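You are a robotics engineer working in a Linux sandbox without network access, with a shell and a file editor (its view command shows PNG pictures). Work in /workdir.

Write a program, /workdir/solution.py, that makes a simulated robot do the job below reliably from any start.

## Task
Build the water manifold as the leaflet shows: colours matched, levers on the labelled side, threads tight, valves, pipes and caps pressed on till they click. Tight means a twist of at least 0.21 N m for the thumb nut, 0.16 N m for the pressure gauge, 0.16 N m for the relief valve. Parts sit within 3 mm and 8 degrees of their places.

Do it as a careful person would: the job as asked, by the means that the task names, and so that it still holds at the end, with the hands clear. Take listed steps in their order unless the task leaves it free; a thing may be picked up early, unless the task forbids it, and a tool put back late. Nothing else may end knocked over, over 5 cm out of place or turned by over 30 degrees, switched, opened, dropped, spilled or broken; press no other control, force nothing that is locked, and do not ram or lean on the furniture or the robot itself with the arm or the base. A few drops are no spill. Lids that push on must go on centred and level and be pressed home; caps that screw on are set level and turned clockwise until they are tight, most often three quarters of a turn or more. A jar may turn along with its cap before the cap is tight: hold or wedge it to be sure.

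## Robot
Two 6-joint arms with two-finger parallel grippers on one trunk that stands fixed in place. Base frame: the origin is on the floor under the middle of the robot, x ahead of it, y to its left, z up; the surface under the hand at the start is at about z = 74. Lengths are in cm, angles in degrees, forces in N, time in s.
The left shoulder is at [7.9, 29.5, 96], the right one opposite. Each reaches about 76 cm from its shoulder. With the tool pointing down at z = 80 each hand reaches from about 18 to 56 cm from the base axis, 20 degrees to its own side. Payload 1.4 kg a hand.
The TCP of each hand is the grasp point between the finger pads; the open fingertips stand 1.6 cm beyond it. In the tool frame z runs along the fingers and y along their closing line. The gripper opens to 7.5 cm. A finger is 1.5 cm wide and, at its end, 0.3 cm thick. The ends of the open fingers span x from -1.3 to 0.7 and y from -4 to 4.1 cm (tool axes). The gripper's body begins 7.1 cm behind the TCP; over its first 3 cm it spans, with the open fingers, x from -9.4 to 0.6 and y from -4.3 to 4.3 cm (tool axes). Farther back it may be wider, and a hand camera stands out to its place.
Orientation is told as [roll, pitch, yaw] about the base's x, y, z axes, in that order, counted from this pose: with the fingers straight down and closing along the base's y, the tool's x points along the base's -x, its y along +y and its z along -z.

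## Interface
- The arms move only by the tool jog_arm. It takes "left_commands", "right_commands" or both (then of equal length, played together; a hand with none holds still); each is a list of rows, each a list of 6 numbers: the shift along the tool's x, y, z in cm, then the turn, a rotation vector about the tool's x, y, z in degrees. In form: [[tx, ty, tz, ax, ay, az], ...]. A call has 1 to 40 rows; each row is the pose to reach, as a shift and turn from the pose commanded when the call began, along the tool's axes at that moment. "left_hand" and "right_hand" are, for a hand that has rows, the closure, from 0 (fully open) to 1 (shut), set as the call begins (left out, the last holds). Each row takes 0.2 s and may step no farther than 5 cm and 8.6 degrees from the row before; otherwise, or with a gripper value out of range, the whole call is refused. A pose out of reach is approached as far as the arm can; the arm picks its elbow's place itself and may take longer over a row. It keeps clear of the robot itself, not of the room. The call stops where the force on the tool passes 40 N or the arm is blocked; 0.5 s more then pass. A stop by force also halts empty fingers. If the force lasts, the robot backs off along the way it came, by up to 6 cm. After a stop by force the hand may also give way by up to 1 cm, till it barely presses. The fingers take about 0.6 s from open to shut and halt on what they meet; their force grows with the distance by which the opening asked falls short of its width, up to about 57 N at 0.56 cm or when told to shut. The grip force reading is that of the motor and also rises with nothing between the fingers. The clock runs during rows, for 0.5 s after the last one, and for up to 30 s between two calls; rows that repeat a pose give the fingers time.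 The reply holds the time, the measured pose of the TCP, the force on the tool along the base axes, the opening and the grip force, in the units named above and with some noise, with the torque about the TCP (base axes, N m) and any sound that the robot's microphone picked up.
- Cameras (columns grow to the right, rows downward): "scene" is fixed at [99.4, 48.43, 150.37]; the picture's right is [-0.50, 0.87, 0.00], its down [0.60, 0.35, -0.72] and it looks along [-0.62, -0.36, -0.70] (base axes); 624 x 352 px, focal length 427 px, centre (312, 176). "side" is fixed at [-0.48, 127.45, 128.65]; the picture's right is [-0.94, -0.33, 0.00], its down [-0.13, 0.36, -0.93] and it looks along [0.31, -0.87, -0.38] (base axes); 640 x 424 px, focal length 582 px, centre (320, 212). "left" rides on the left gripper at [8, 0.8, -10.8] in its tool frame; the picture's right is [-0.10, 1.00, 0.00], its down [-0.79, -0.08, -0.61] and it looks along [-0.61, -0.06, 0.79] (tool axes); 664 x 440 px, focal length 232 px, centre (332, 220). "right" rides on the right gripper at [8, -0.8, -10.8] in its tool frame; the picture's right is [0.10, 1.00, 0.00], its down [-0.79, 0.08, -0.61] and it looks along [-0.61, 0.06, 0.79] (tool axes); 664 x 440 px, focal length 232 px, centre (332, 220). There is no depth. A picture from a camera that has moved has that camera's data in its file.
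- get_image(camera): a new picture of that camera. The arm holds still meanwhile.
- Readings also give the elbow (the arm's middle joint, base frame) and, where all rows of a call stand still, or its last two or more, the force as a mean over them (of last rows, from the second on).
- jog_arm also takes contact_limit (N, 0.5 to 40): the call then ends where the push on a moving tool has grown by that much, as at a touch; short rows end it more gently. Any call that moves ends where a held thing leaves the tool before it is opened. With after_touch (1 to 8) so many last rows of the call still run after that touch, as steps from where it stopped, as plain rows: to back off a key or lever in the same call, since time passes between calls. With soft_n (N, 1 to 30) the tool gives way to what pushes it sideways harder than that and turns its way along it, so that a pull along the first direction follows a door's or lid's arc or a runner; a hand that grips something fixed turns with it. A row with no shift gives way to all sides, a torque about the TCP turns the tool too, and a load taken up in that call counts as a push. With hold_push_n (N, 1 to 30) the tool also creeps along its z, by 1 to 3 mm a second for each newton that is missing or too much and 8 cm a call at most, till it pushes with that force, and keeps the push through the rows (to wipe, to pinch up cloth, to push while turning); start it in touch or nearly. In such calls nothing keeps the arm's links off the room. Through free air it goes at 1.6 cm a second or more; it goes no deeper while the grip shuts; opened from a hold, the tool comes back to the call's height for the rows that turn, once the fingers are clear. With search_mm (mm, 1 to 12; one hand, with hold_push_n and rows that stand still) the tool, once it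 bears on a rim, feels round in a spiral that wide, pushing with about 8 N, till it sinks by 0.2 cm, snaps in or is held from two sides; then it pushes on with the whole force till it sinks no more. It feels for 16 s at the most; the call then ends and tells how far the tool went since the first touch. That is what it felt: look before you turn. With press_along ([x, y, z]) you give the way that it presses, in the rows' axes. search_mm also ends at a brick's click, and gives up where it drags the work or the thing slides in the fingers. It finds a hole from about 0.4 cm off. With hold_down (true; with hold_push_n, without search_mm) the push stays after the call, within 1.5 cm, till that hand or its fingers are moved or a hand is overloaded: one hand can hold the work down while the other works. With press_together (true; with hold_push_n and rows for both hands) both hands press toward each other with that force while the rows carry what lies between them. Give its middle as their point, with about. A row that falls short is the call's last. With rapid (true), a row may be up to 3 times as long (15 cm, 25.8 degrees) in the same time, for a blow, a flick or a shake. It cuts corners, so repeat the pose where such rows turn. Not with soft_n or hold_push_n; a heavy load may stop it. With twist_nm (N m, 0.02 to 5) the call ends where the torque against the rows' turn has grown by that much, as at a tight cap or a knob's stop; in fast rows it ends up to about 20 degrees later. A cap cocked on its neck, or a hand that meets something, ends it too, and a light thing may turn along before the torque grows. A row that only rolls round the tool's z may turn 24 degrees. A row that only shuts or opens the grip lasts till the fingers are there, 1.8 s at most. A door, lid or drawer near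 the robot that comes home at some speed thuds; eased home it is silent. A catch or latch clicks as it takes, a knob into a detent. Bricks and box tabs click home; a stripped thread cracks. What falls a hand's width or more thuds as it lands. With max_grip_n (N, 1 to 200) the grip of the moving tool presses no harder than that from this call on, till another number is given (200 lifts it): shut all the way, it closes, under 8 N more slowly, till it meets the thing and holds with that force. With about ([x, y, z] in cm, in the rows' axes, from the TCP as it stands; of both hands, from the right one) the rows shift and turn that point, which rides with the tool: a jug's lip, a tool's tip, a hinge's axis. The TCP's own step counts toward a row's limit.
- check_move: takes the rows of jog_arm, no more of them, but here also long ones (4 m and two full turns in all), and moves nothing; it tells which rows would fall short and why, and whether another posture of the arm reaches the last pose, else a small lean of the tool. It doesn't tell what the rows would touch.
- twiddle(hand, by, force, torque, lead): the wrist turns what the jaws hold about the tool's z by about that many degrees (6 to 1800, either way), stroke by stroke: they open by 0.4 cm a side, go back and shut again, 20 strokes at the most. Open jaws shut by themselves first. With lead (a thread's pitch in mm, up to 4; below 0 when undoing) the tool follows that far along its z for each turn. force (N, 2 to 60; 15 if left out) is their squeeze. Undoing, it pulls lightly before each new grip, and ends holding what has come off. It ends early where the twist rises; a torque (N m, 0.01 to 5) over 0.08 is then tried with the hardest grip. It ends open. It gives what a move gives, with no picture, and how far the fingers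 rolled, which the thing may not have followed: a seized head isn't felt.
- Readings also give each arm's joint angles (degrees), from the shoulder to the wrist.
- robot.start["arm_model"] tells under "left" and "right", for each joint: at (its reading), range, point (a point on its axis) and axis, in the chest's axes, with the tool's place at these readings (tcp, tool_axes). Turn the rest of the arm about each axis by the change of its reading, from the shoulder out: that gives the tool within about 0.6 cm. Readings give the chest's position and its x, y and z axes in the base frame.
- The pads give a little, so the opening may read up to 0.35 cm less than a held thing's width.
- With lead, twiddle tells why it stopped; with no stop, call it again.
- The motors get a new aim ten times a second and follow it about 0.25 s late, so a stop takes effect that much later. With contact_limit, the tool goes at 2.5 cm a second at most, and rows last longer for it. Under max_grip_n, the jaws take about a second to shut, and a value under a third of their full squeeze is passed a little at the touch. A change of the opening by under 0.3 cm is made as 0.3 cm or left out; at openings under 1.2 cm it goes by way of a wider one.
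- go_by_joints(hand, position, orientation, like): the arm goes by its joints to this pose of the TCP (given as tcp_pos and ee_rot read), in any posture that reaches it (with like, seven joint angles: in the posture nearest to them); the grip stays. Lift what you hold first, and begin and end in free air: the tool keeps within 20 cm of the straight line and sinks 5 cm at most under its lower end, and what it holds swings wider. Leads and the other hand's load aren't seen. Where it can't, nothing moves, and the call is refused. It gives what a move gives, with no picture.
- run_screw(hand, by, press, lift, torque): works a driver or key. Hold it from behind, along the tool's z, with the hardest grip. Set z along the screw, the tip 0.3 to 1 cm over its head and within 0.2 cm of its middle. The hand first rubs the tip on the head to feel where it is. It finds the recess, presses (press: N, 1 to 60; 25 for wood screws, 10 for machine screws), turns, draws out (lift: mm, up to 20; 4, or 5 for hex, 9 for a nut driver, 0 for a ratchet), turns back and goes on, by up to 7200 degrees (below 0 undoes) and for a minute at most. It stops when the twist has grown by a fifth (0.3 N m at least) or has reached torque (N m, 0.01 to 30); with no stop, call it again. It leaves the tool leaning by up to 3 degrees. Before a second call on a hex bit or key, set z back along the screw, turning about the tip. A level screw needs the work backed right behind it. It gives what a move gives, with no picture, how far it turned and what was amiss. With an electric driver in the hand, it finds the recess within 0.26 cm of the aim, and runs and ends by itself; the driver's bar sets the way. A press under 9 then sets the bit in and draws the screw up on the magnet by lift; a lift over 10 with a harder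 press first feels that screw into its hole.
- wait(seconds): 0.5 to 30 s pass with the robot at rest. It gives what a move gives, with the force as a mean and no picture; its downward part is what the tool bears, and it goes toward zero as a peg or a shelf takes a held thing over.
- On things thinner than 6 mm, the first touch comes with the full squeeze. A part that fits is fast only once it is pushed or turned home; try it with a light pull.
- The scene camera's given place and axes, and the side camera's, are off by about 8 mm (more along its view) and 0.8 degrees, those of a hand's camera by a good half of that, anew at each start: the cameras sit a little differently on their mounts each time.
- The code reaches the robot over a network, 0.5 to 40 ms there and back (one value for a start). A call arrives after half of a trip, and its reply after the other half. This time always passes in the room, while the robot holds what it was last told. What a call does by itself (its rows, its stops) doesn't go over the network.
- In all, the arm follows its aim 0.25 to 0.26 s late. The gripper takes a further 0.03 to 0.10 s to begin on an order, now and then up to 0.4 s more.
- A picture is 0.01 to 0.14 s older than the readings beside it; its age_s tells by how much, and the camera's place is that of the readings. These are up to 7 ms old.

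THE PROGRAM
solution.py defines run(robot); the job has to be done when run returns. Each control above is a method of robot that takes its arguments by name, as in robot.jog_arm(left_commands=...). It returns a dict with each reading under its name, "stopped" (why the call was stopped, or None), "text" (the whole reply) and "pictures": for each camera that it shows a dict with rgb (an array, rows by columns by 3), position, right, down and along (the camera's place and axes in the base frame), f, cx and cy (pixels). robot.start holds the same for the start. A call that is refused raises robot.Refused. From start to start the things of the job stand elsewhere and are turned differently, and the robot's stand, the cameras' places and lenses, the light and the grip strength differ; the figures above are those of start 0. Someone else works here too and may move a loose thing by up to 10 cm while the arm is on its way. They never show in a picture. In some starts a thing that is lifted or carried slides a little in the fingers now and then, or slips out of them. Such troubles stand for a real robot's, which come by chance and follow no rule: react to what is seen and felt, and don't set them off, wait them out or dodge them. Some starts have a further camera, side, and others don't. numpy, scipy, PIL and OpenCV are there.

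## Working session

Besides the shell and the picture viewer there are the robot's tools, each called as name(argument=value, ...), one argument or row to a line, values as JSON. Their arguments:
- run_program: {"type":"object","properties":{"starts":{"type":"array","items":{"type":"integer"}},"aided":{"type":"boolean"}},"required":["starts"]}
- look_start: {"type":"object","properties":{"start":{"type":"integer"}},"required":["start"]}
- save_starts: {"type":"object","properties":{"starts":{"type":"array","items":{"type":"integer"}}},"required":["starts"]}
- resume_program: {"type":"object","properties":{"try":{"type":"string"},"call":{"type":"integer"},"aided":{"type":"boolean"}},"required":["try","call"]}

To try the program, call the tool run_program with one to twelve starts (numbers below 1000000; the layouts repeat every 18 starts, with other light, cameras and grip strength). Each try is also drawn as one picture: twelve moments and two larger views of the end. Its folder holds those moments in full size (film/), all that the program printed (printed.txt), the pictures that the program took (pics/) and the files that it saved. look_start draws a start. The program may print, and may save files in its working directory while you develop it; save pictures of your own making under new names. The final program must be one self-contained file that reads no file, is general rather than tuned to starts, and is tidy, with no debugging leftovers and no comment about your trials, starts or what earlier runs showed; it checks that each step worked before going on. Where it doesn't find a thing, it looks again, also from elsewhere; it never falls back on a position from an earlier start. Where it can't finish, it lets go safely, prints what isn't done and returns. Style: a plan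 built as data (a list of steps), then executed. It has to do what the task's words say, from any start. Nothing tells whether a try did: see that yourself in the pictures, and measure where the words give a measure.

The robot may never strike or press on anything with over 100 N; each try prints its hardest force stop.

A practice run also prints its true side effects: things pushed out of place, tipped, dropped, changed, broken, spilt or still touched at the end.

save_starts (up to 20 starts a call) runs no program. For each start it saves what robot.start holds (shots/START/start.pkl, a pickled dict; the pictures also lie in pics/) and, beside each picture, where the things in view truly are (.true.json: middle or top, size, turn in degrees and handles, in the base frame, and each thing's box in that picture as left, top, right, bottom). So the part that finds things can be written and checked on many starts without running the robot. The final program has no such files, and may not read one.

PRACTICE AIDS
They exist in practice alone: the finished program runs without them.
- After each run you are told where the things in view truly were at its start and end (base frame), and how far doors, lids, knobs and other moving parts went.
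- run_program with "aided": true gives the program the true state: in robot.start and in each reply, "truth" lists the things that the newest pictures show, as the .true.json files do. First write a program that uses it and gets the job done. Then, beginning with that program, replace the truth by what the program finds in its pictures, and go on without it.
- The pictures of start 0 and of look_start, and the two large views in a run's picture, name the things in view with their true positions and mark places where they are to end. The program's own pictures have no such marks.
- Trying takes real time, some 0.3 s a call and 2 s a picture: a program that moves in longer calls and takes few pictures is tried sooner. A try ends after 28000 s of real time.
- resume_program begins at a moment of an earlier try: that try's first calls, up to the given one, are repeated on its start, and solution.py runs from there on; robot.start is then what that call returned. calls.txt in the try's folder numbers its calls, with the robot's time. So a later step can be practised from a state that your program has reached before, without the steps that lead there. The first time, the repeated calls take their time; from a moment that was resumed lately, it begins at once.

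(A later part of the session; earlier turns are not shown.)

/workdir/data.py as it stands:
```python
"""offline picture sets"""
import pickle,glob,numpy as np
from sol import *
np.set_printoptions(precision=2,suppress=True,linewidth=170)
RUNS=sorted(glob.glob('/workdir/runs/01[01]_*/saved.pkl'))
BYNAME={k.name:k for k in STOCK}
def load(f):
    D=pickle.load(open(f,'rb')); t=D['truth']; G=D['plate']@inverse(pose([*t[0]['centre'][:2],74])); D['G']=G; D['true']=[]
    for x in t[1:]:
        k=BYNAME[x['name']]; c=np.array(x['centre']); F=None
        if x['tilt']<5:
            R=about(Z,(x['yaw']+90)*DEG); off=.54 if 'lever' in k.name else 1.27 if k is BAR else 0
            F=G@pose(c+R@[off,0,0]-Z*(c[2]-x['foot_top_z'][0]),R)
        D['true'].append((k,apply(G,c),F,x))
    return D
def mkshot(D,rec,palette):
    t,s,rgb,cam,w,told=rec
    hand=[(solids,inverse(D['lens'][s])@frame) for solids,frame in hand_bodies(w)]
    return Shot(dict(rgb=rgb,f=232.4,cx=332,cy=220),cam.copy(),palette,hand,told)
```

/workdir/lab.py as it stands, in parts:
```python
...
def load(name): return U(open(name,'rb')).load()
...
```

```bash
cd /workdir && cat src/80*.py lab.py; cat build.sh py; cat zs.py; cat tmp/p1.py
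```

```text
# ---------------------------------------------------------------- picking up and putting down

PINCH = np.array([PAD_MIDDLE, 0, FINGERTIP - 0.7])


def standoff(arm, tool, width, least):
    """The lowest pose above this one, and at least so far above it, that is well clear of everything."""
    obstacles = arm.scene.obstacles(arm.held)
    poses = shifted(tool, Z * np.arange(least, 12, 0.7)[:, None])
    joints = arm.solve(poses)
    gaps = [arm.gap_at(each, obstacles, width) if arm.chain.margin(each) > 2 * DEG else -9 for each in joints]
    return poses[np.argmax(np.minimum(gaps, CLEAR))]


def opening_for(arm, grasp, tool, obstacles):
    """An opening that leaves about as much room beside the part as beside its neighbours."""
    margins = np.array([0.3, 0.45, 0.65, 0.9])
    widths = np.minimum(grasp.span + 2 * margins, OPEN)
    gaps = [room(arm, tool, width, obstacles, 4.0) for width in widths]
    return widths[np.argmax(np.minimum(gaps, margins) + 0.1 * margins)]


def sight_held(arm, shots, spread):
    """Corrects the pose of the held part in the hand, by pictures taken while it was held like this."""
    views = [copy.copy(shot) for shot in shots]
    for view in views:
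        view.camera = arm.lens
    kind = arm.held.kind
    spin = 6 if kind.keyed and kind is not BAR else 1
    spread = np.diag([1.0 * DEG, 5 * spread * DEG, 1.0 * DEG, 0.25 * spread, 0.04, 0.25 * spread]) ** 2
    spread[:3, :3] += np.outer(arm.hold[:3, 2], arm.hold[:3, 2]) * (spin * DEG) ** 2
    fit = refine(views, kind.solids, arm.hold, carried(spread, PINCH, arm.hold[:3, 3]), (), (8, 5, 3, 2, 1.5))
    return fit


def pick(arm, part, carry):
    scene, grasp = arm.scene, carry.grasp
    part.frame, spin = carry.start, grasp.frame
    width = opening_for(arm, grasp, part.frame @ spin, scene.obstacles(part))
    top = apply(part.frame, part.kind.skin)[:, 2].max()
    above = top + 0.6 - apply(part.frame @ spin, Z * FINGERTIP)[2]
    arm.travel(standoff(arm, part.frame @ spin, OPEN, above + 2.0), OPEN)
    shots = [arm.look()]
    old = part.frame
    seen = track(shots, scene, part)
    log("track", seen, part.share, part.edges, tw(old, part.frame), width)
    if not seen:
        raise Trouble(f"the {part.kind.name} is not where it was")
    for other in scene.parts:
        if other is not part and not other.fitted and size(other.centre - part.centre) < 14:
            track(shots, scene, other)
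    arm.expect_free(arm.line(shifted(part.frame @ spin, above * Z), width=width))
    arm.settle(shifted(part.frame @ spin, above * Z), 0.15, 0.3)
    shots.append(arm.look())
    old = part.frame
    seen = track(shots, scene, part, 0.4)
    log("track", seen, part.share, part.edges, tw(old, part.frame))
    tool = part.frame @ spin
    arm.expect_free(arm.shift(tool[:3, 3] - arm.tool[:3, 3], 0.7))
    log("down", tw(arm.tool, tool), arm.force)
    log("settle", arm.settle(tool, 0.08, 0.08), tw(arm.tool, tool))
    arm.play([arm.command] * 3, 0.0, max_grip_n=200)
    log("shut", arm.width, grasp.width, tw(arm.tool, tool))
    slip = twist_between(pose(PINCH), inverse(arm.tool) @ tool @ pose(PINCH)) * [0, 1, 0, 1, 0, 1]
    arm.held, arm.hold = part, nudged(pose(PINCH), slip) @ pose(-PINCH) @ inverse(grasp.frame)
    arm.expect_free(arm.shift(Z * (above + 1.0), 0.8))
    fit = sight_held(arm, [arm.look()], 1.0)
    log("held", fit.hits, fit.share, tw(arm.hold, fit.frame), tw(inverse(grasp.frame), fit.frame), arm.width)
    arm.hold = fit.frame


def sight_mount(arm, shot):
    """Where the plate and what is fitted to it stand in this picture, as a rigid motion from their known pose."""
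    scene = arm.scene
    solids = PLATE + STUDS + [Solid(apply(inverse(scene.plate) @ part.frame, solid.corners), solid.colour)
                              for part in scene.parts if part.fitted for solid in part.kind.solids]
    spread = carried(9 * arm.calibration.uncertainty(shot.told[0], shot.camera), shot.origin, scene.plate[:3, 3])
    held = [(arm.held.kind.solids, shot.camera @ inverse(arm.lens) @ arm.hold)] if arm.held else []
    fit = refine([shot], solids, scene.plate, spread + spreads(0.1, 0.1, 0.1, 0.1), held, (8, 5, 3, 2, 1.5), 4.0)
    return fit


def present(arm, end, rise, lifts=(1.5, 0.6)):
    """Brings the held part right over its mate. Gives the part's pose at its seat."""
    arm.travel(standoff(arm, shifted(end, Z * rise) @ inverse(arm.hold), arm.width, lifts[0]))
    for lift in lifts[1:] * 2:
        shot = arm.look()
        held = sight_held(arm, [shot], 0.5)
        log("held", held.hits, held.share, tw(arm.hold, held.frame), arm.width)
        arm.hold = held.frame
        fit = sight_mount(arm, shot)
        seat = fit.frame @ inverse(arm.scene.plate) @ end
        log("mount", fit.hits, fit.share, tw(end, seat), np.sqrt(np.diag(carried(np.linalg.inv(fit.information + 1e-3 * np.eye(6)), fit.frame[:3, 3], end[:3, 3])))[3:])
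        debug(shot, [(PLATE + STUDS, fit.frame), (arm.held.kind.solids, arm.tool @ arm.hold)] + [(p.kind.solids, fit.frame @ inverse(arm.scene.plate) @ p.frame) for p in arm.scene.parts if p.fitted], shifted(seat, Z * rise)[:3, 3])
        tool = shifted(seat, Z * (rise + lift)) @ inverse(arm.hold)
        log("settle", arm.settle(tool), tw(arm.tool, tool))
    return seat


def spiral(pitch, count):
    """Level offsets along a spiral, about a pitch apart."""
    angles = np.sqrt(4 * math.pi * np.arange(count))
    return np.c_[np.cos(angles), np.sin(angles), 0 * angles] * (pitch * angles / (2 * math.pi))[:, None]


def feel_in(arm, seat, rise, pitch=0.08, count=45, sunk=0.35):
    """Slides the held part round on its mate, pressing lightly, till it sinks in. Gives whether it did."""
    offsets = np.vstack([np.zeros((2, 3)), spiral(pitch, count)])
    for k, offset in enumerate(offsets):
        miss = twist_between(arm.tool @ arm.hold, shifted(seat, offset))
        if k and -miss[5] < rise - sunk:
            return True
        lag = arm.told[2, 3] - arm.command[2, 3]
        aim = shifted(arm.command, [*np.clip(miss[3:5], -0.25, 0.25), max(lag - 0.75, -0.45)])
        r = arm.play([shifted(aim, 0.5 * Z), aim] if k > 2 else [aim])
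        log("  feel", offset[:2], twist_between(seat, arm.tool @ arm.hold)[3:], tw(arm.told, arm.command)[3:], arm.force, truth(r, arm))
    return False


def lower(arm, seat, push=1.0):
    """Lets the held part down to its seat, or as far as it goes under a light push. Gives how high above it ends."""
    for _ in range(14):
        before = (arm.tool @ arm.hold)[2, 3] - seat[2, 3]
        lag = arm.told[:3, 3] - arm.command[:3, 3]
        arm.shift([*lag[:2] / 2, lag[2] - min(before + 0.5, push)], 0.5)
        height = (arm.tool @ arm.hold)[2, 3] - seat[2, 3]
        log("  lower", tw(seat, arm.tool @ arm.hold), tw(arm.told, arm.command)[3:], arm.force)
        if before - height < 0.06:
            break
    return height


def let_go(arm, width, rise):
    """Takes the push off, opens the fingers and lifts them clear."""
    arm.play([arm.told] * 2)
    arm.play([arm.command] * 2, width)
    arm.held = None
    log("  open", arm.width, arm.force)
    arm.expect_free(arm.shift(Z * rise, 1.0))


"""dev harness: logging, checkpoints, fake robot for offline planning"""
import sys,os,pickle,time,traceback
sys.path.insert(0,'/workdir')
import sol,rec
from sol import *
np.set_printoptions(precision=2,suppress=True,linewidth=190)
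BYNAME={k.name:k for k in STOCK}
_LOG=[None]; ROBOT=[None]
def log(*a):
    if _LOG[0] is None: _LOG[0]=open('dbg.txt','a')
    print(f'[{ROBOT[0].n if ROBOT[0] else 0}]',*a,file=_LOG[0],flush=True)
class P(pickle.Pickler):
    def persistent_id(s,o):
        if isinstance(o,Kind): return ('kind',o.name)
        if isinstance(o,rec.Rec): return ('robot',)
class U(pickle.Unpickler):
    def persistent_load(s,p): return BYNAME[p[1]] if p[0]=='kind' else ROBOT[0]
def save(obj,name): P(open(name,'wb')).dump(obj)
def load(name): return U(open(name,'rb')).load()
def checkpoint(state,tag=''):
    save((ROBOT[0].n,state),f'ck_{ROBOT[0].n}.pkl'); log('checkpoint',tag)
def begin(robot):
    """wraps the robot; gives the saved state when resumed"""
    ROBOT[0]=rec.Rec(robot)
    if robot.start['time']>0:
        n,state=load(open('/workdir/resume.txt').read().strip()); ROBOT[0].n=n
        return ROBOT[0],state
    return ROBOT[0],None
class Fake:
    """a robot that stands still, for offline planning"""
    def __init__(s,start=0): s.start=pickle.load(open(f'/workdir/shots/{start}/start.pkl','rb'))
    def wait(s,**k): return s.start
    def get_image(s,camera): return s.start
def tw(a,b):
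    d=twist_between(a,b); return np.r_[d[:3]/DEG,d[3:]]
def debug(shot,bodies,p,half=4.5):
    import show,cv2
    im=np.hstack([show.zoom(shot,[],p,half,330),show.zoom(shot,bodies,p,half,330)])
    cv2.imwrite(f'z_{ROBOT[0].n:04d}.png',im[:,:,::-1])
sol.log,sol.tw,sol.debug=log,tw,debug
def startup(robot):
    scene=Scene(); arms=[Arm(robot,s,scene) for s in('left','right')]
    for arm in arms: park(arm)
    for arm in arms: calibrate(arm,scene); park(arm)
    place_trunk(arms,scene); random=np.random.default_rng(0); places=table_places(scene); shots=[]
    for arm in arms:
        ss=scan(arm,scene,places[arm.sign*(places[:,1]-scene.plate[1,3])>-3],random); park(arm); shots+=ss; log('scan',len(ss))
        scene.trays[arm.sign]=search_tray(ss,scene,arm.sign)
    scene.parts=find_parts(shots,scene,STOCK,apply(scene.plate,(-3,0,0)),(20,57),[]); scene.unknown=[]
    G=inverse(scene.trunk)
    for p in scene.parts: log(p.kind.name,apply(G,p.centre),round(p.frame[2,2],2),round(p.share,2),round(p.edges,2))
    save(shots,'survey.pkl')
    return scene,arms
def state_line(arm,seat,r=None):
    d=tw(seat,arm.tool@arm.hold); c=tw(arm.told,arm.command)
    log('  at',d,'lag',c,'F',arm.force,'w',arm.width,'' if r is None else extra(r))
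def extra(r):
    return ' | '.join(l for l in r['text'].split('\n') if not l.startswith(('time','left_','right_','chest','truth','right joints','left joints')))[:400]+f" stopped={r['stopped']} M={r['left_moment']},{r['right_moment']}"
def replay_shot(run,n,arm):
    """the Shot that arm.look() gave at call n of a recorded run"""
    import dev
    for m,cam,p,last in dev.shots(run):
        if m==n:
            p=dict(p); p['rgb']=dev.rgb(p)
            class R:
                def wait(s,**k): return last
                def get_image(s,camera): return {'pictures':{camera:p}}
            arm.robot=R(); sl=arm.slack; j=arm.joints; arm.joints=None; sh=arm.look(); return sh,p['truth']
PLATE0=[None]
def truth(r,arm,kind=None):
    """true places of things of the held kind that are near the tool, from the plate's middle"""
    kind=kind or (arm.held and arm.held.kind)
    T=r.get('truth') or []
    for t in T:
        if 'plate' in t['name']: PLATE0[0]=np.array([*t['centre'][:2],74])
    if not kind or PLATE0[0] is None: return ''
    return [(np.round([*(np.array(t['centre'])-PLATE0[0])[:2],t['foot_top_z'][0]-74],1).tolist(),t['tilt'],t['yaw']) for t in T if t['name']==kind.name and size(np.array(t['centre'])-arm.told[:3,3])<9]
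sol.truth=truth
def fetch(scene,arms,kind,y,z,rise,stroke=0):
    goal=scene.plate@pose((0,y,z)); p=min([p for p in scene.parts if p.kind is kind and not p.fitted],key=lambda p:size(p.centre-goal[:3,3]))
    for hop in range(4):
        c=plan_carry(arms,scene,p,goal,rise+1,stroke,[]); log(kind.name,c.arm.side,c.final,c.grasp.lean/DEG)
        for a in arms:
            if a is not c.arm and abs(a.told[1,3])<40: park(a)
        pick(c.arm,p,c)
        if c.final: return p,c
        arm=c.arm; arm.travel(standoff(arm,c.end@inverse(arm.hold),arm.width,2)); t=shifted(c.end,.6*Z)@inverse(arm.hold); arm.line(t); arm.settle(t,.2,.2)
        lower(arm,c.end); p.frame=c.end; let_go(arm,min(c.grasp.span+1.6,OPEN),4)
def descend(arm,seat,n):
    for k in range(n):
        miss=twist_between(arm.tool@arm.hold,seat)
        r=arm.play([shifted(arm.command,[*np.clip(miss[3:5],-.2,.2),-.3])]); state_line(arm,seat,r)
def xscrew(scene,arm,seat,width,test=0):
    centre=(arm.tool@arm.hold)[:3,3]; T0=arm.tool; dz=0; ob=scene.obstacles(arm.held); kind=arm.held.kind
    ok=[a for a in range(-150,1,5) if arm.margin(T:=swing(about(Z,a*DEG),centre)@arm.tool)>3*DEG and ob.gap(arm.balls_at(arm.solve(T),width))>.3]
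    lo=0
    while lo-5 in ok: lo-=5
    log('lo',lo)
    def rows(a,b,z):
        n=int(abs(a-b)/7.6)+1
        g=np.array([shifted(swing(about(Z,x*DEG),centre)@T0,Z*z) for x in np.linspace(a,b,n+1)[1:]])
        return list(arm.chain.forward(arm.solve(g))[0])
    total=0
    for stroke in range(30):
        r=arm.play([arm.command]*2+rows(0,lo,dz),0.0,twist_nm=.25); total+=-tw(T0,arm.tool)[2]; log(round(total)); state_line(arm,seat,r)
        if r['stopped'] or arm.width<1: break
        dz-=.1*(-lo)/360
        r=arm.play([arm.command]*2+rows(lo,0,dz),width)
    a=tw(T0,arm.tool)[2]
    sh=arm.look(); debug(sh,[(kind.solids,seat)],seat[:3,3])
    if a<lo/2 and test: arm.play([arm.command]*2+rows(a,0,dz),width); arm.play([arm.command]*2,0.); a=0
    for k in range(test):
        if a-3<lo-5: break
        r=arm.play(rows(a,a-3,dz)); a-=3
        log(round(a,1),tw(T0,arm.tool),r[arm.side+'_moment'],arm.force,arm.width,extra(r)[:-75])
def xpress(arm,seat,n=26,step=.4):
    for k in range(n):
        miss=twist_between(arm.tool@arm.hold,seat)
        lag=tw(arm.told,arm.command)
        r=arm.play([shifted(arm.command,[*(np.clip(miss[3:5],-.2,.2) if lag[5]>-1 else (0,0)),-step])]); state_line(arm,seat,r); log('     ',truth(r,arm))
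        if 'click' in r['text'] or r['stopped'] or arm.force[2]>34: log(r['text'][-200:]); break
    sh=arm.look(); debug(sh,[(arm.held.kind.solids,arm.tool@arm.hold)],seat[:3,3]+Z*2)
    arm.play(arm.path(arm.told,1.0)); state_line(arm,seat)
#!/bin/bash
cd /workdir; cat src/*.py > sol.py; python3 -m py_compile sol.py
#!/bin/bash
PYTHONPATH=/workdir:$PYTHONPATH OMP_NUM_THREADS=1 OPENBLAS_NUM_THREADS=1 exec python3 "$@"
"""./py zs.py run [first [count]] : tile the debug zooms"""
import sys,glob,dev,cv2
fs=sorted(glob.glob(glob.glob('/workdir/runs/'+sys.argv[1]+'*')[0]+'/z_*.png'))
a=int(sys.argv[2]) if len(sys.argv)>2 else 0; n=int(sys.argv[3]) if len(sys.argv)>3 else 6
fs=[f for f in fs if int(f[-8:-4])>=a][:n]; ims=[]
for f in fs:
    im=cv2.imread(f)[:,:,::-1].copy(); cv2.putText(im,f[-8:-4],(3,14),0,.5,(0,255,255),1); ims.append(im)
dev.grid(ims,2)
from lab import *
import data
for f in data.RUNS:
    D=data.load(f); sc=Scene(); G=inverse(D['G']); sc.plate=G@D['plate']; sc.unknown=[]; sc.trays={s:sc.plate@pose([-5.5,32.5*s,0]) for s in(1,-1)}
    sc.leaflet=[([Solid([(12 + 0.4 * z + depth, y, z) for z in (0, 30) for y in (-28, 28) for depth in (0, 25)],WHITE)], sc.plate)]
    sc.parts=[Part(BYNAME[n],G@F) for n,F in pickle.load(open(f.replace('saved','found0'),'rb'))]
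    for p in sc.parts: p.frame=shifted(p.frame,Z*(sc.floor(p.centre[None])[0]-apply(p.frame,p.kind.skin)[:,2].min()))
    R=Fake(); arms=[Arm(R,s,sc) for s in('left','right')]
    for a in arms: a.calibration.values[:]=0
    steps=[(SPACER,15.21,.8,6,0),(SPACER,-15.21,.8,6,0),(BAR,0,3,4,0),(NUT,15.21,3.42,3.5,4),(NUT,-15.21,3.42,3.5,4),(GAUGE,11.28,5.8,3,4),(RELIEF,-11.28,5.8,3,4)]
    steps+=[(k,y,5.8,3,0) for k,y in zip(VALVES.values(),PORTS)]+[(k,y,9.2,3,0) for k,y in zip(PIPES.values(),PORTS)]+[(CAP,y,14.75,3,0) for y in PORTS]
    print(f[-18:-10],sc.plate[:2,3])
    for k,y,z,rise,stroke in steps:
        ps=[p for p in sc.parts if p.kind is k and not p.fitted]
        if not ps: continue
        goal=sc.plate@pose((0,y,z)); p=min(ps,key=lambda p:size(p.centre-goal[:3,3])); out=[]; t=time.time(); up='up' if p.frame[2,2]>.9 else 'ly'
        try:
            for hop in range(4):
                c=plan_carry(arms,sc,p,goal,rise,stroke,[]); a,b=c.start@c.grasp.frame,c.end@c.grasp.frame
                out.append(f"{c.arm.side[0]} w{c.grasp.width} {np.degrees(np.arccos(-a[2,2]))*np.sign(a[2,0]):.0f}>{np.degrees(np.arccos(-b[2,2]))*np.sign(b[2,0]):.0f}"); p.frame=c.end
                if c.final: break
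        except Trouble as e: out.append('FAIL')
        p.frame,p.fitted=goal,True
        if len(out)>1 or 'FAIL' in out or not out[0].endswith('>0') or time.time()-t>3: print('  ',k.name,y,up,out,round(time.time()-t,1))
```

View /workdir/start0/pics/000_scene.png

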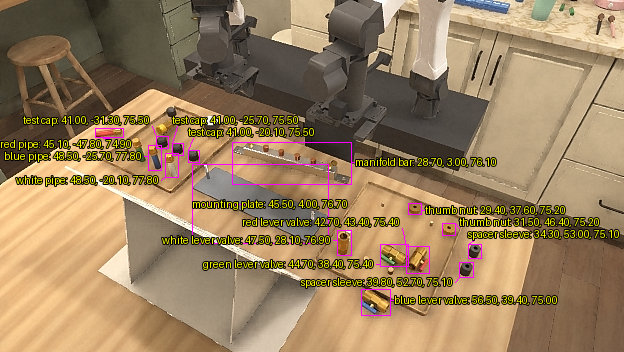

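```bash
cd /workdir && cat rec.py show.py data.py; ls runs | tail -30; ls tmp; nproc; free -m
```

```text
"""Recording wrapper used while developing."""
import pickle, numpy as np
class Rec:
    def __init__(s, robot):
        s.r=robot; s.Refused=robot.Refused; s.start=robot.start; s.f=open('log.pkl','wb'); s.n=0
        s.dump('start',{},robot.start)
    def dump(s,name,kw,r):
        r=dict(r)
        r['pictures']={c:{k:v for k,v in p.items() if k!='rgb'} for c,p in r.get('pictures',{}).items()}
        pickle.dump((s.n,name,kw,r),s.f); s.f.flush()
    def __getattr__(s,name):
        fn=getattr(s.r,name)
        def call(**kw):
            s.n+=1
            try: r=fn(**kw)
            except s.Refused as e:
                pickle.dump((s.n,name,kw,{'refused':str(e),'pictures':{}}),s.f); raise
            s.dump(name,kw,r); return r
        return call
def load(d):
    out=[]
    with open(d+'/log.pkl','rb') as f:
        while True:
            try: out.append(pickle.load(f))
            except EOFError: return out
"""draw model outlines on shots"""
from sol import *
import dev
def draw(shot,bodies,scale=1,colour=(255,0,255),names=None):
    im=cv2.resize(shot.rgb,None,fx=scale,fy=scale,interpolation=cv2.INTER_CUBIC)
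    for k,(solids,F) in enumerate(bodies):
        c=apply(F,solids[0].centre)
        if (c-shot.origin)@shot.camera[:3,2]<2: continue
        for s in solids:
            h=cv2.convexHull((shot.project(apply(F,s.corners))*scale*8-4).astype(np.int32))
            cv2.polylines(im,[h],True,colour,1,cv2.LINE_AA,3)
        if names: 
            u,v=shot.project(c)*scale
            if abs(u)<5000 and abs(v)<5000: cv2.putText(im,names[k],(int(u)+8,int(v)-8),0,.4,(0,255,255),1,cv2.LINE_AA)
    return im
def zoom(shot,bodies,p,half=4,out=330,colour=(255,0,255)):
    im,pj=dev.crop(shot.camera,shot.rgb,p,half,out,shot.focal)
    for solids,F in bodies:
        for s in solids:
            P=apply(F,s.corners)
            if ((P-shot.origin)@unit(p-shot.origin)).min()<2: continue
            h=cv2.convexHull((pj(P)*8).astype(np.int32)); cv2.polylines(im,[h],True,colour,1,cv2.LINE_AA,3)
    return im
"""offline picture sets"""
import pickle,glob,numpy as np
from sol import *
np.set_printoptions(precision=2,suppress=True,linewidth=170)
RUNS=sorted(glob.glob('/workdir/runs/01[01]_*/saved.pkl'))
BYNAME={k.name:k for k in STOCK}
def load(f):
    D=pickle.load(open(f,'rb')); t=D['truth']; G=D['plate']@inverse(pose([*t[0]['centre'][:2],74])); D['G']=G; D['true']=[]
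    for x in t[1:]:
        k=BYNAME[x['name']]; c=np.array(x['centre']); F=None
        if x['tilt']<5:
            R=about(Z,(x['yaw']+90)*DEG); off=.54 if 'lever' in k.name else 1.27 if k is BAR else 0
            F=G@pose(c+R@[off,0,0]-Z*(c[2]-x['foot_top_z'][0]),R)
        D['true'].append((k,apply(G,c),F,x))
    return D
def mkshot(D,rec,palette):
    t,s,rgb,cam,w,told=rec
    hand=[(solids,inverse(D['lens'][s])@frame) for solids,frame in hand_bodies(w)]
    return Shot(dict(rgb=rgb,f=232.4,cx=332,cy=220),cam.copy(),palette,hand,told)
004_start1
004_start2
005_start0
006_start0
007_start1
008_start0
009_start1
010_start1
010_start26
010_start7
011_start20
011_start21
011_start22
011_start23
011_start24
011_start27
011_start29
012_start0
013_start0
014_start0
015_start0
016_start0
017_start0
018_start0
019_start0
020_start0
021_start0
022_start0
023_start0
024_start0
a.png
a1.py
a2.py
a3.py
a4.py
a5.py
b.png
boot.py
c1.py
capture.py
capture2.py
d1.py
d2.py
d3.py
d4.py
d5.py
e1.py
f1.py
g1.py
g2.py
g3.py
g4.py
g5.py
g6.py
k1.py
l1.py
left.png
m0.png
m1.png
m2.png
p1.py
pix.npy
right.png
scene.png
side.png
sol_old.py
src_old
t1.py
t2.py
v1.py
v2.py
v3.py
v4.py
v5.py
v6.py
v7.py
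2
               total        used        free      shared  buff/cache   available
Mem:            3984         309        3729          13         139        3675
Swap:              0           0           0
```

```bash
cd /workdir && grep -n "" runs/024_start0/dbg.txt | sed -n 1,200p | cut -c1-210 | grep -v "^[0-9]*:\[[0-9]*\]       *\[" | sed -n 18,75p; cat lagdata.py
```

```text
21:[458]   at [-0.17 -0.33  0.11 -0.07 -0.05  1.15] lag [-0.22 -0.79 -0.82  0.02 -0.19 -0.03] F [0.6 0.3 0.7] w 2.32  stopped=None M=[0.04, 0.02, -0.05],[-0.03, -0.01, 0.01]
23:[459]   at [-0.26 -0.34  0.02 -0.08 -0.08  1.08] lag [-0.13 -0.79 -0.88  0.02 -0.22 -0.36] F [ 1.7 -1.3  2.6] w 2.32  stopped=None M=[0.04, 0.07, 0.01],[-0.01, 0.0, 0.0]
25:[460]   at [-0.24 -0.44  0.03 -0.03 -0.08  0.96] lag [-0.14 -0.69 -0.88  0.07 -0.13 -0.64] F [ 2.2 -1.   4.4] w 2.32  stopped=None M=[0.05, 0.02, 0.0],[-0.01, 0.01, 0.01]
27:[461]   at [-0.25 -0.44 -0.15 -0.06 -0.06  0.88] lag [-0.14 -0.69 -0.78  0.09 -0.12 -0.96] F [ 1.4 -2.2  4.7] w 2.32  stopped=None M=[0.0, 0.02, 0.03],[-0.01, -0.01, -0.03]
29:[462]   at [-0.33 -0.55 -0.2  -0.02 -0.02  0.58] lag [-0.06 -0.58 -0.74  0.11 -0.11 -1.05] F [ 2.3 -3.   7. ] w 2.32  stopped=None M=[0.1, 0.16, 0.07],[0.02, 0.01, -0.02]
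31:[463]   at [-0.56 -0.88 -0.2  -0.01 -0.01  0.53] lag [ 0.2  -0.26 -0.71  0.14 -0.11 -1.4 ] F [ 0.5 -1.4  6.9] w 2.32  stopped=None M=[0.03, 0.1, 0.03],[0.0, 0.0, -0.02]
33:[464]   at [-0.47 -0.87 -0.17 -0.01  0.02  0.48] lag [ 0.1  -0.27 -0.75  0.13 -0.14 -1.75] F [ 1.7 -2.2  9. ] w 2.32  stopped=None M=[0.11, 0.12, 0.07],[-0.01, -0.03, 0.0]
35:[465]   at [-0.55 -0.98 -0.19  0.01 -0.    0.43] lag [ 0.19 -0.16 -0.71  0.13 -0.11 -2.1 ] F [ 1.5 -3.1 10.4] w 2.32  stopped=None M=[0.04, 0.15, 0.06],[-0.01, 0.01, 0.01]
37:[466]   at [-0.56 -0.98 -0.63 -0.01 -0.01  0.36] lag [ 0.19 -0.16 -0.31  0.14 -0.13 -2.43] F [ 0.8 -2.5 11.8] w 2.32  stopped=None M=[0.14, 0.18, 0.12],[-0.02, -0.03, 0.01]
39:[467]   at [-0.56 -0.98 -0.5   0.   -0.01  0.34] lag [ 0.19 -0.16 -0.41  0.14 -0.11 -2.81] F [-0.8 -1.7 11.9] w 2.32  stopped=None M=[0.09, 0.2, 0.09],[-0.02, -0.01, -0.01]
41:[468]   at [-0.61 -1.29 -0.66  0.07 -0.    0.27] lag [ 0.26  0.14 -0.27  0.09 -0.12 -3.14] F [-4.5  1.5 14.5] w 2.32  stopped=None M=[0.08, 0.26, 0.04],[-0.01, 0.04, -0.05]
43:[469]   at [-0.6  -1.39 -0.63  0.12 -0.01  0.25] lag [ 0.25  0.24 -0.27  0.06 -0.09 -3.52] F [-3.2  0.6 15. ] w 2.32  stopped=None M=[0.11, 0.27, 0.03],[-0.03, 0.03, -0.01]
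45:[470]   at [-0.63 -1.89 -0.66  0.32 -0.03  0.19] lag [ 0.31  0.75 -0.23 -0.09 -0.04 -3.86] F [-2.7  0.1 15.2] w 2.32  stopped=None M=[0.14, 0.22, 0.06],[-0.02, 0.02, -0.02]
47:[471]   at [-0.59 -2.18 -0.67  0.42 -0.01  0.12] lag [ 0.29  1.05 -0.23 -0.17 -0.06 -4.19] F [-3.6  1.  15.8] w 2.32  stopped=None M=[0.18, 0.28, 0.11],[-0.01, 0.01, 0.01]
49:[472]   at [-0.63 -2.59 -0.82  0.56 -0.02 -0.01] lag [ 0.35  1.45 -0.08 -0.27 -0.04 -4.46] F [-2.6  1.2 14.7] w 2.32  stopped=None M=[0.17, 0.22, 0.03],[0.03, 0.03, 0.02]
51:[473]   at [-0.63 -2.59 -0.85  0.56 -0.03 -0.23] lag [ 0.35  1.45 -0.08 -0.29 -0.05 -4.64] F [-4.8  2.7 16.4] w 2.32 heard: snap stopped=None M=[0.14, 0.16, 0.06],[0.01, -0.01, -0.01]
53:[474]   at [-0.63 -2.59 -0.86  0.57 -0.03 -0.25] lag [ 0.35  1.45 -0.08 -0.3  -0.05 -5.02] F [-5.2  2.8 17.5] w 2.32  stopped=None M=[0.15, 0.21, 0.07],[-0.01, -0.02, 0.04]
55:[475]   at [-0.63 -2.59 -0.85  0.58 -0.03 -0.28] lag [ 0.35  1.45 -0.08 -0.3  -0.04 -5.39] F [-6.6  2.9 20.8] w 2.32  stopped=None M=[0.12, 0.21, 0.07],[-0.06, 0.01, -0.01]
57:[476]   at [-0.53 -2.68 -0.68  0.64 -0.   -0.32] lag [ 0.25  1.54 -0.12 -0.29  0.03 -5.75] F [-8.4  5.  22.2] w 2.32  stopped=None M=[0.18, 0.22, 0.08],[0.01, -0.02, -0.05]
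59:[477]   at [-0.51 -2.77 -0.66  0.65  0.01 -0.33] lag [ 0.25  1.64 -0.12 -0.29  0.03 -6.14] F [-6.7  3.6 22.9] w 2.32  stopped=None M=[0.19, 0.19, 0.1],[0.0, 0.0, -0.02]
61:[478]   at [-0.51 -2.77 -0.67  0.67  0.   -0.36] lag [ 0.25  1.64 -0.12 -0.31  0.03 -6.51] F [-7.8  3.9 24.4] w 2.32  stopped=None M=[0.17, 0.18, 0.09],[-0.04, 0.01, -0.01]
63:[479]   at [-0.5  -2.87 -0.76  0.67  0.03 -0.38] lag [ 0.24  1.74 -0.02 -0.3   0.02 -6.89] F [-7.   3.6 26.2] w 2.32  stopped=None M=[0.19, 0.12, 0.16],[0.0, -0.02, -0.01]
65:[480]   at [-0.49 -2.97 -0.76  0.7   0.02 -0.41] lag [ 0.24  1.84 -0.02 -0.32  0.03 -7.26] F [-10.7   4.7  28. ] w 2.32  stopped=None M=[0.18, 0.17, 0.13],[0.03, 0.02, 0.02]
67:[483]   at [-0.25 -3.44 -0.79  0.76  0.11  0.06] lag [-0.21  0.49  0.01 -0.03 -0.07 -0.47] F [-2.7  0.6 -0.4] w 2.32 
68:[485]   open 3.32 [ 0.4 -1.4  0. ]
69:[486] checkpoint 
70:[486] white pipe right True 20.0
71:[490] track True 0.8770105034820121 0.8037383177570093 [ 0.06 -0.04 -0.    0.03  0.05 -0.  ] 3.7572174125528313
72:[494] track True 0.9041075491308823 0.7224669603524229 [-0.07 -0.13 -0.    0.02  0.02  0.  ]
73:[495] down [-0.24  0.06 -0.09 -0.14 -0.06 -0.19] [0.3 0.3 1.1]
74:[498] settle True [ 0.05  0.03  0.03 -0.02  0.06  0.08]
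75:[499] shut 1.86 1.8 [-0.25  0.47 -0.06 -0.15 -0.03 -0.14]
76:[502] held 60 0.6060606060606061 [-0.11 -3.38 -0.11 -0.37 -0.    0.07] [-0.11 -2.86 -0.11 -0.12 -0.    0.14] 1.86
77:[505] held 56 0.56 [-0.18  0.14 -0.02  0.02  0.   -0.03] 1.86
78:[505] mount 337 0.6919917864476386 [ 0.1  -0.2   0.13  0.05 -0.05  0.09] [0.01 0.01 0.03]
79:[512] settle True [ 0.1  -0.03 -0.01  0.01  0.04 -0.02]
80:[514] held 60 0.6060606060606061 [-0.52 -0.31  0.18 -0.01  0.06 -0.03] 1.86
81:[514] mount 345 0.673828125 [ 0.19 -0.11  0.24  0.08 -0.01  0.05] [0.01 0.01 0.02]
82:[521] settle True [-0.15  0.09 -0.09 -0.02  0.03 -0.13]
83:[522]   at [-0.24  0.38  0.11 -0.09 -0.12  1.48] lag [-0.06 -0.38 -0.42 -0.13  0.17  0.16] F [2.6 2.4 1.8] w 1.86  stopped=None M=[0.04, 0.02, 0.04],[-0.04, 0.05, -0.02]
85:[523]   at [-0.19  0.29  0.05 -0.01 -0.05  1.27] lag [-0.11 -0.29 -0.42 -0.08  0.2  -0.03] F [-2.7 -1.8 -0.7] w 1.86  stopped=None M=[0.06, -0.02, 0.04],[0.01, 0.05, 0.04]
87:[524]   at [-0.19  0.29  0.15 -0.03 -0.01  1.1 ] lag [-0.11 -0.29 -0.52 -0.05  0.2  -0.27] F [ 1.  -0.6 -0.6] w 1.86  stopped=None M=[0.01, -0.03, 0.03],[0.01, 0.05, 0.0]
89:[525]   at [-0.37  0.42  0.12 -0.03 -0.04  0.59] lag [ 0.07 -0.42 -0.49 -0.03  0.22 -0.16] F [1.8 1.  1.2] w 1.86  stopped=None M=[0.02, -0.03, 0.01],[-0.03, 0.03, 0.02]
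91:[526]   at [-0.17  0.08  0.13  0.15  0.09  0.4 ] lag [-0.12 -0.07 -0.49 -0.15  0.15 -0.37] F [5.8 4.5 5.2] w 1.84  stopped=None M=[0.0, -0.01, 0.02],[-0.07, 0.11, 0.05]
93:[527]   at [ 0.16 -0.3   0.06  0.13  0.09  0.4 ] lag [-0.44  0.33 -0.42 -0.23  0.1  -0.77] F [4.3 2.2 4.1] w 1.84  stopped=None M=[0.03, -0.01, 0.05],[-0.02, 0.08, 0.03]
95:[528]   at [ 0.4  -0.51  0.11  0.12  0.1   0.37] lag [-0.67  0.54 -0.46 -0.33  0.03 -1.14] F [3.6 1.7 5.5] w 1.84  stopped=None M=[0.01, -0.01, 0.05],[-0.07, 0.12, 0.05]
97:[529]   at [ 0.27 -1.06 -0.21  0.13  0.08  0.33] lag [-0.52  1.08 -0.13 -0.27  0.02 -1.5 ] F [-0.1  0.3  5.5] w 1.84  stopped=None M=[0.01, -0.04, 0.02],[-0.11, 0.14, 0.05]
99:[530]   at [ 0.37 -1.23 -0.2   0.18  0.1   0.31] lag [-0.62  1.25 -0.13 -0.3   0.02 -1.88] F [3.5 1.9 8.5] w 1.84  stopped=None M=[0.04, 0.0, 0.04],[-0.15, 0.21, 0.01]
101:[531]   at [ 0.73 -1.47 -0.17  0.15  0.14  0.3 ] lag [-0.98  1.52 -0.09 -0.28  0.07 -2.27] F [2.  2.6 8.9] w 1.84  stopped=None M=[0.0, -0.03, 0.05],[-0.11, 0.2, -0.03]
103:[532]   at [ 0.84 -1.64 -0.16  0.23  0.18  0.26] lag [-1.07  1.69 -0.09 -0.34  0.04 -2.63] F [ 3.3  0.9 10.1] w 1.84  stopped=None M=[0.03, -0.03, -0.03],[-0.14, 0.2, 0.02]
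105:[533]   at [ 1.17 -2.02 -0.24  0.3   0.24  0.24] lag [-1.39  2.09 -0.03 -0.36  0.01 -3.01] F [ 0.  -0.3 10.1] w 1.84  stopped=None M=[0.06, -0.01, 0.03],[-0.19, 0.27, 0.02]
107:[534]   at [ 1.32 -2.28 -0.19  0.39  0.33  0.21] lag [-1.53  2.35 -0.13 -0.38 -0.1  -3.39] F [ 3.7  3.3 13.1] w 1.84  stopped=None M=[0.03, -0.03, 0.05],[-0.17, 0.19, 0.01]
109:[535]   at [ 1.36 -2.37 -0.26  0.42  0.34  0.19] lag [-1.58  2.44 -0.03 -0.42 -0.09 -3.77] F [ 1.8  2.2 13.1] w 1.84  stopped=None M=[0.06, 0.01, 0.03],[-0.17, 0.21, 0.0]
111:[536]   at [ 1.75 -2.83 -0.22  0.47  0.37  0.21] lag [-1.95  2.92 -0.06 -0.41 -0.07 -4.18] F [ 2.4  1.9 14.8] w 1.84  stopped=None M=[0.03, -0.01, 0.03],[-0.19, 0.23, 0.02]
113:[537]   at [ 1.75 -2.83 -0.24  0.48  0.38  0.18] lag [-1.95  2.92 -0.06 -0.41 -0.09 -4.55] F [-0.2 -0.8 14.5] w 1.84  stopped=None M=[0.03, -0.04, 0.05],[-0.19, 0.21, -0.03]
115:[538]   at [ 1.98 -3.04 -0.16  0.51  0.43  0.16] lag [-2.17  3.14 -0.1  -0.44 -0.09 -4.93] F [ 0.8  0.6 15.6] w 1.84  stopped=None M=[0.04, -0.04, 0.04],[-0.26, 0.22, -0.02]
117:[539]   at [ 2.03 -3.12 -0.18  0.56  0.46  0.11] lag [-2.22  3.23 -0.1  -0.47 -0.13 -5.28] F [-0.2 -1.  16.5] w 1.84  stopped=None M=[0.06, -0.03, 0.04],[-0.25, 0.25, 0.01]
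119:[540]   at [ 2.2  -3.6  -0.2   0.72  0.49  0.05] lag [-2.37  3.72 -0.07 -0.57 -0.13 -5.62] F [-2.3 -2.1 15.2] w 1.84 heard: snap stopped=None M=[0.03, 0.01, 0.03],[-0.2, 0.16, -0.05]
"""per call: commanded joints, measured joints, wrench"""
from lab import *
def rows_of(run,chains=None,cmd=None):
    L=rec.load(run); out=[]
    st=pickle.load(open('/workdir/shots/%d/start.pkl'%(int(run.split('start')[1])%18),'rb'))
    ch={s:Chain(st['arm_model'][s],np.array(st['chest position'])) for s in('left','right')}
    def told(r,s): return pose(r[s+'_tcp_pos'],Rotation.from_euler('xyz',r[s+'_ee_rot'],degrees=True).as_matrix()@TOOL_DOWN)
    cmd=cmd or {s:told(L[0][3],s) for s in ch}; prev={s:ch[s].backward(told(L[0][3],s)) for s in ch}
    for n,name,kw,r in L[1:]:
        if 'left_tcp_pos' not in r: continue
        for s in ch:
            rows=kw.get(s+'_commands'); T=told(r,s); q=ch[s].backward(T)
            if rows:
                P=[cmd[s]@pose(x[:3],turn(np.array(x[3:])*DEG)) for x in rows]; pc=P[-2] if len(P)>1 else cmd[s]; cmd[s]=P[-1]
                if r['stopped']: cmd[s]=T
                if 'hold_push_n' in kw: cmd[s]=None
                if cmd[s] is None: return out
                out.append(dict(n=n,side=s,q=q,qc=ch[s].backward(cmd[s]),dq=q-prev[s],dc=ch[s].backward(cmd[s])-ch[s].backward(pc),F=np.array(r[s+'_ft_force']),M=np.array(r[s+'_moment']),w=r[s+'_width'],chain=ch[s],T=T,rows=len(rows),stopped=r['stopped']))
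            prev[s]=q
    return out
def jac(ch,q):
    T,ax,pt=ch.forward(q); return np.c_[ax,np.cross(ax,T[:3,3]-pt)/100]
```

```bash
cd /workdir && time ./py tmp/p1.py 2>&1 | cut -c1-150
```

```text
0_start1 [35.5 -1. ]
   spacer sleeve 15.21 up ['l w2.17 5>5'] 1.0
   spacer sleeve -15.21 ly ['FAIL'] 0.2
   manifold bar 0 up ['r w5.97 -5>-5'] 0.1
   thumb nut 15.21 ly ['FAIL'] 0.6
   thumb nut -15.21 up ['l w2.72 -0>0', 'r w2.72 -15>-15'] 6.5
   pressure gauge 11.28 up ['l w4.55 25>25'] 0.7
   relief valve -11.28 ly ['r w2.75 21>21', 'r w2.75 34>-50'] 3.4
   red lever valve 2.2525 ly ['l w3.49 -17>-15', 'r w3.49 25>-65'] 9.4
   white lever valve -2.2525 up ['l w2.34 -10>-10'] 0.2
   green lever valve -6.7575 ly ['l w3.49 1>-0', 'r w3.49 -45>45', 'r w2.34 5>5'] 15.1
   blue pipe 6.7575 up ['r w1.8 -20>-20'] 0.2
   red pipe 2.2525 ly ['r w1.8 -38>50'] 0.2
   white pipe -2.2525 up ['r w1.8 -10>-10'] 0.2
   green pipe -6.7575 up ['r w1.8 -5>-5'] 0.2
   test cap 6.7575 up ['r w2.66 -20>-20'] 0.2
   test cap 2.2525 up ['r w2.66 -15>-15'] 0.2
   test cap -2.2525 up ['r w2.66 -10>-10'] 0.3
   test cap -6.7575 up ['r w2.66 -5>-5'] 0.2
_start26 [40.5 -1. ]
   spacer sleeve 15.21 up ['l w2.17 5>5'] 0.4
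   spacer sleeve -15.21 up ['l w2.17 -35>-35'] 0.2
   manifold bar 0 up ['r w5.97 -5>-5'] 0.0
   thumb nut 15.21 up ['l w2.72 -15>-15'] 2.4
   pressure gauge 11.28 up ['r w4.55 -25>-25'] 0.2
   relief valve -11.28 up ['r w2.75 -5>-5'] 0.2
   red lever valve 2.2525 ly ['l w3.49 -15>-15', 'r w3.49 30>-60'] 11.2
   white lever valve -2.2525 up ['l w2.34 -15>-15'] 0.1
   green lever valve -6.7575 ly ['l w3.49 2>-0', 'r w3.49 -45>45', 'r w2.34 -5>-5'] 18.6
   blue pipe 6.7575 up ['r w1.8 -20>-20'] 0.2
   red pipe 2.2525 ly ['r w1.55 -3>-3', 'l w1.55 33>-55'] 2.4
   white pipe -2.2525 ly ['r w1.8 -41>45'] 0.1
   green pipe -6.7575 up ['r w1.8 -10>-10'] 0.2
   test cap 6.7575 up ['r w2.66 -25>-25'] 0.2
   test cap 2.2525 up ['r w2.66 -20>-20'] 0.2
   test cap -2.2525 up ['r w2.66 -15>-15'] 0.2
   test cap -6.7575 up ['r w2.66 -5>-5'] 0.6
0_start7 [50.5 14. ]
   spacer sleeve 15.21 up ['l w2.17 -10>-10'] 0.2
   spacer sleeve -15.21 up ['l w2.17 -25>-25'] 0.2
   manifold bar 0 up ['l w5.97 -15>-15'] 0.0
   thumb nut 15.21 up ['l w2.72 10>10'] 1.9
   thumb nut -15.21 up ['l w2.72 -10>-10', 'r w2.72 -25>-25'] 3.1
   pressure gauge 11.28 up ['l w4.55 -20>-20'] 0.2
   relief valve -11.28 up ['r w2.75 -30>-30'] 0.2
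   blue lever valve 6.7575 up ['l w2.34 -15>-15'] 0.1
   red lever valve 2.2525 ly ['FAIL'] 8.0
   white lever valve -2.2525 ly ['FAIL'] 8.1
   green lever valve -6.7575 ly ['FAIL'] 8.0
   blue pipe 6.7575 up ['l w1.55 -45>-45'] 0.2
   red pipe 2.2525 ly ['FAIL'] 1.7
   white pipe -2.2525 ly ['FAIL'] 1.9
   green pipe -6.7575 up ['r w1.55 -45>-45'] 0.2
   test cap 6.7575 up ['l w2.66 -25>-25'] 0.2
   test cap 2.2525 up ['l w2.66 -20>-20'] 0.2
   test cap -2.2525 ly ['r w2.66 -5>-5', 'l w2.66 35>-55'] 2.1
   test cap -6.7575 up ['r w2.66 -35>-35'] 0.2
_start21 [35.5 -6. ]
   spacer sleeve 15.21 up ['l w2.17 5>5'] 0.2
   spacer sleeve -15.21 up ['l w2.17 -35>-35'] 0.1
   thumb nut 15.21 up ['l w2.72 -15>-15'] 2.7
   thumb nut -15.21 ly ['FAIL'] 0.6
   blue lever valve 6.7575 ly ['l w3.49 -20>-20', 'r w3.49 30>-60'] 6.6
   red lever valve 2.2525 up ['l w2.34 -10>-10'] 0.1
   white lever valve -2.2525 up ['l w2.34 -20>-20'] 0.1
   green lever valve -6.7575 up ['l w2.34 -30>-30'] 0.1
   blue pipe 6.7575 up ['r w1.8 -10>-10'] 0.2
   red pipe 2.2525 ly ['r w1.8 -48>40'] 0.1
   white pipe -2.2525 up ['r w1.8 -5>-5'] 0.2
   green pipe -6.7575 up ['r w1.8 -5>-5'] 0.2
   test cap 6.7575 up ['r w2.66 -10>-10'] 0.2
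   test cap 2.2525 ly ['r w2.66 29>-60'] 0.2
   test cap -2.2525 ly ['r w2.66 31>-60'] 0.2
   test cap -6.7575 up ['r w2.66 -5>-5'] 0.4
_start22 [35.5 -1. ]
   spacer sleeve 15.21 up ['l w2.17 15>15'] 0.4
   spacer sleeve -15.21 up ['l w2.17 -25>-25'] 0.1
   thumb nut 15.21 ly ['FAIL'] 0.5
   thumb nut -15.21 up ['l w2.72 0>0', 'r w2.72 -15>-15'] 6.1
   pressure gauge 11.28 up ['r w4.55 15>15', 'l w4.55 0>0'] 2.5
   relief valve -11.28 ly ['r w2.75 7>6', 'r w2.75 34>-50'] 3.1
   blue lever valve 6.7575 ly ['FAIL'] 5.3
   red lever valve 2.2525 ly ['FAIL'] 5.8
   white lever valve -2.2525 ly ['FAIL'] 5.4
   green lever valve -6.7575 ly ['l w3.49 -5>-5', 'l w3.49 -45>45', 'r w2.34 -5>-5'] 15.1
   blue pipe 6.7575 up ['r w1.8 -20>-20'] 0.2
   red pipe 2.2525 ly ['r w1.55 29>-60'] 0.1
   white pipe -2.2525 up ['r w1.8 -10>-10'] 0.1
   green pipe -6.7575 ly ['r w1.55 -27>60'] 0.3
   test cap 6.7575 up ['r w2.66 -20>-20'] 0.2
   test cap 2.2525 up ['r w2.66 -15>-15'] 0.2
   test cap -2.2525 up ['r w2.66 5>5'] 0.7
   test cap -6.7575 up ['r w2.66 -5>-5'] 0.7
_start23 [35.5  9. ]
   spacer sleeve -15.21 up ['l w2.17 5>5'] 0.5
   thumb nut 15.21 up ['l w2.72 10>10'] 2.6
   thumb nut -15.21 ly ['FAIL'] 0.5
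   pressure gauge 11.28 up ['l w4.55 -5>-5'] 0.2
   relief valve -11.28 ly ['r w2.75 6>6', 'l w2.75 34>-50'] 3.3
   blue lever valve 6.7575 ly ['l w3.49 -5>-5', 'r w3.49 30>-60'] 6.2
   red lever valve 2.2525 ly ['FAIL'] 5.5
   white lever valve -2.2525 ly ['FAIL'] 5.2
   green lever valve -6.7575 ly ['l w3.49 -10>-10', 'l w3.49 -45>45', 'l w2.34 -5>-5'] 14.3
   blue pipe 6.7575 up ['r w1.55 -45>-45'] 0.2
   red pipe 2.2525 ly ['r w1.55 33>-55'] 0.1
   white pipe -2.2525 up ['r w1.8 -20>-20'] 0.2
   green pipe -6.7575 ly ['FAIL'] 1.0
   test cap 6.7575 ly ['r w2.66 31>-60'] 0.2
   test cap 2.2525 up ['l w2.66 -25>-25'] 0.2
   test cap -2.2525 up ['r w2.66 -20>-20'] 0.2
   test cap -6.7575 up ['r w2.66 -15>-15'] 0.2
_start24 [45.5 14. ]
   spacer sleeve 15.21 up ['l w2.17 -5>-5'] 0.2
   spacer sleeve -15.21 up ['l w2.17 -20>-20'] 0.1
   manifold bar 0 up ['l w5.97 -5>-5'] 0.0
   thumb nut 15.21 up ['l w2.72 10>10'] 2.1
   thumb nut -15.21 ly ['FAIL'] 0.8
   pressure gauge 11.28 up ['l w4.55 -15>-15'] 0.2
   relief valve -11.28 ly ['FAIL'] 2.5
   blue lever valve 6.7575 up ['l w2.34 -5>-5'] 0.1
   red lever valve 2.2525 ly ['l w3.49 -7>-5', 'r w3.49 35>-55'] 8.2
   white lever valve -2.2525 up ['l w2.34 -10>-10'] 0.1
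   green lever valve -6.7575 ly ['FAIL'] 8.3
   blue pipe 6.7575 up ['l w1.55 -45>-45'] 0.2
   red pipe 2.2525 ly ['r w1.8 -13>-13', 'l w1.55 33>-55'] 2.1
   white pipe -2.2525 ly ['FAIL'] 2.3
   green pipe -6.7575 up ['r w1.55 -45>-45'] 0.2
   test cap 6.7575 up ['l w2.66 -20>-20'] 0.2
   test cap 2.2525 up ['l w2.66 5>5'] 0.6
   test cap -2.2525 up ['r w2.66 -40>-40'] 0.3
   test cap -6.7575 up ['r w2.66 -35>-35'] 0.2
_start29 [50.5  4. ]
   spacer sleeve 15.21 up ['l w2.17 -10>-10'] 0.2
   spacer sleeve -15.21 up ['l w2.17 -40>-40'] 0.1
   manifold bar 0 up ['l w5.97 -20>-20'] 0.0
   thumb nut 15.21 ly ['FAIL'] 0.8
   thumb nut -15.21 ly ['FAIL'] 0.7
   pressure gauge 11.28 up ['l w4.55 -25>-25'] 0.2
   relief valve -11.28 ly ['r w2.75 39>-45'] 0.1
   blue lever valve 6.7575 ly ['l w3.49 -1>0', 'r w3.49 35>-55'] 8.1
   red lever valve 2.2525 ly ['FAIL'] 8.2
   white lever valve -2.2525 up ['l w2.34 -25>-25'] 0.1
   green lever valve -6.7575 ly ['FAIL'] 8.6
   blue pipe 6.7575 ly ['FAIL'] 1.9
   red pipe 2.2525 ly ['FAIL'] 2.0
   white pipe -2.2525 up ['r w1.55 -45>-45'] 0.2
   green pipe -6.7575 up ['r w1.55 -45>-45'] 0.2
   test cap 6.7575 up ['l w2.66 -40>-40'] 0.3
   test cap 2.2525 up ['r w2.66 -40>-40'] 0.2
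   test cap -2.2525 up ['r w2.66 -35>-35'] 0.2
   test cap -6.7575 up ['r w2.66 -30>-30'] 0.2
real	4m34.386s
user	4m29.419s
sys	0m1.841s
```

```bash
cd /workdir && ls shots/0 shots/0/pics; cat > tmp/t3.py <<'E'
import json,glob,collections,numpy as np
S=collections.defaultdict(list)
for n in range(18):
    seen={}
    for f in glob.glob(f'shots/{n}/pics/*.true.json'):
        d=json.load(open(f)); d=d if isinstance(d,list) else d.get('things') or d.get('truth')
        for t in d: seen[(t['name'],tuple(t['centre']))]=t
    if n==0: print(list(seen.values())[5])
    for t in seen.values():
        k=t['name'].split()[-1]; S[k].append((n,t))
for k,v in S.items():
    print(k,len(v),dict(collections.Counter(round(t['tilt']/5)*5 for n,t in v)), 'foot',dict(collections.Counter(t['foot_top_z'][0] for n,t in v)))
    P=np.array([t['centre'] for n,t in v]); print('   x',P[:,0].min(),P[:,0].max(),'y',P[:,1].min(),P[:,1].max())
E
./py tmp/t3.py; grep -rn "74\b" runs/024_start0/printed.txt | head -3
```

```text
shots/0:
pics
start.pkl

shots/0/pics:
000_left.json
000_left.png
000_left.true.json
000_right.json
000_right.png
000_right.true.json
000_scene.json
000_scene.png
000_scene.true.json
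000_side.json
000_side.png
000_side.true.json
{'name': 'thumb nut', 'centre': [29.4, 37.6, 75.2], 'size': [2.8, 2.8, 1.6], 'yaw': 178.0, 'tilt': 0, 'foot_top_z': [74.4, 76.0], 'box': [467, 51, 498, 83]}
plate 18 {0: 18} foot {74.0: 18}
   x 35.5 50.5 y -6.0 14.0
bar 18 {0: 18} foot {74.0: 18}
   x 18.4 36.1 y -6.6 15.5
sleeve 36 {0: 36} foot {74.0: 8, 74.4: 28}
   x 18.1 41.1 y 20.5 62.9
nut 36 {0: 36} foot {74.4: 25, 74.0: 11}
   x 15.6 44.7 y 20.5 62.8
valve 72 {90: 49, 0: 23} foot {73.4: 23, 73.8: 21, 74.4: 23, 74.1: 2, 74.3: 3}
   x 32.6 63.5 y 18.1 55.7
pipe 54 {0: 32, 90: 22} foot {74.4: 32, 73.8: 16, 74.2: 6}
   x 22.8 61.5 y -55.5 -10.1
cap 54 {0: 54} foot {74.4: 53, 74.0: 1}
   x 18.0 56.0 y -45.1 -8.2
```

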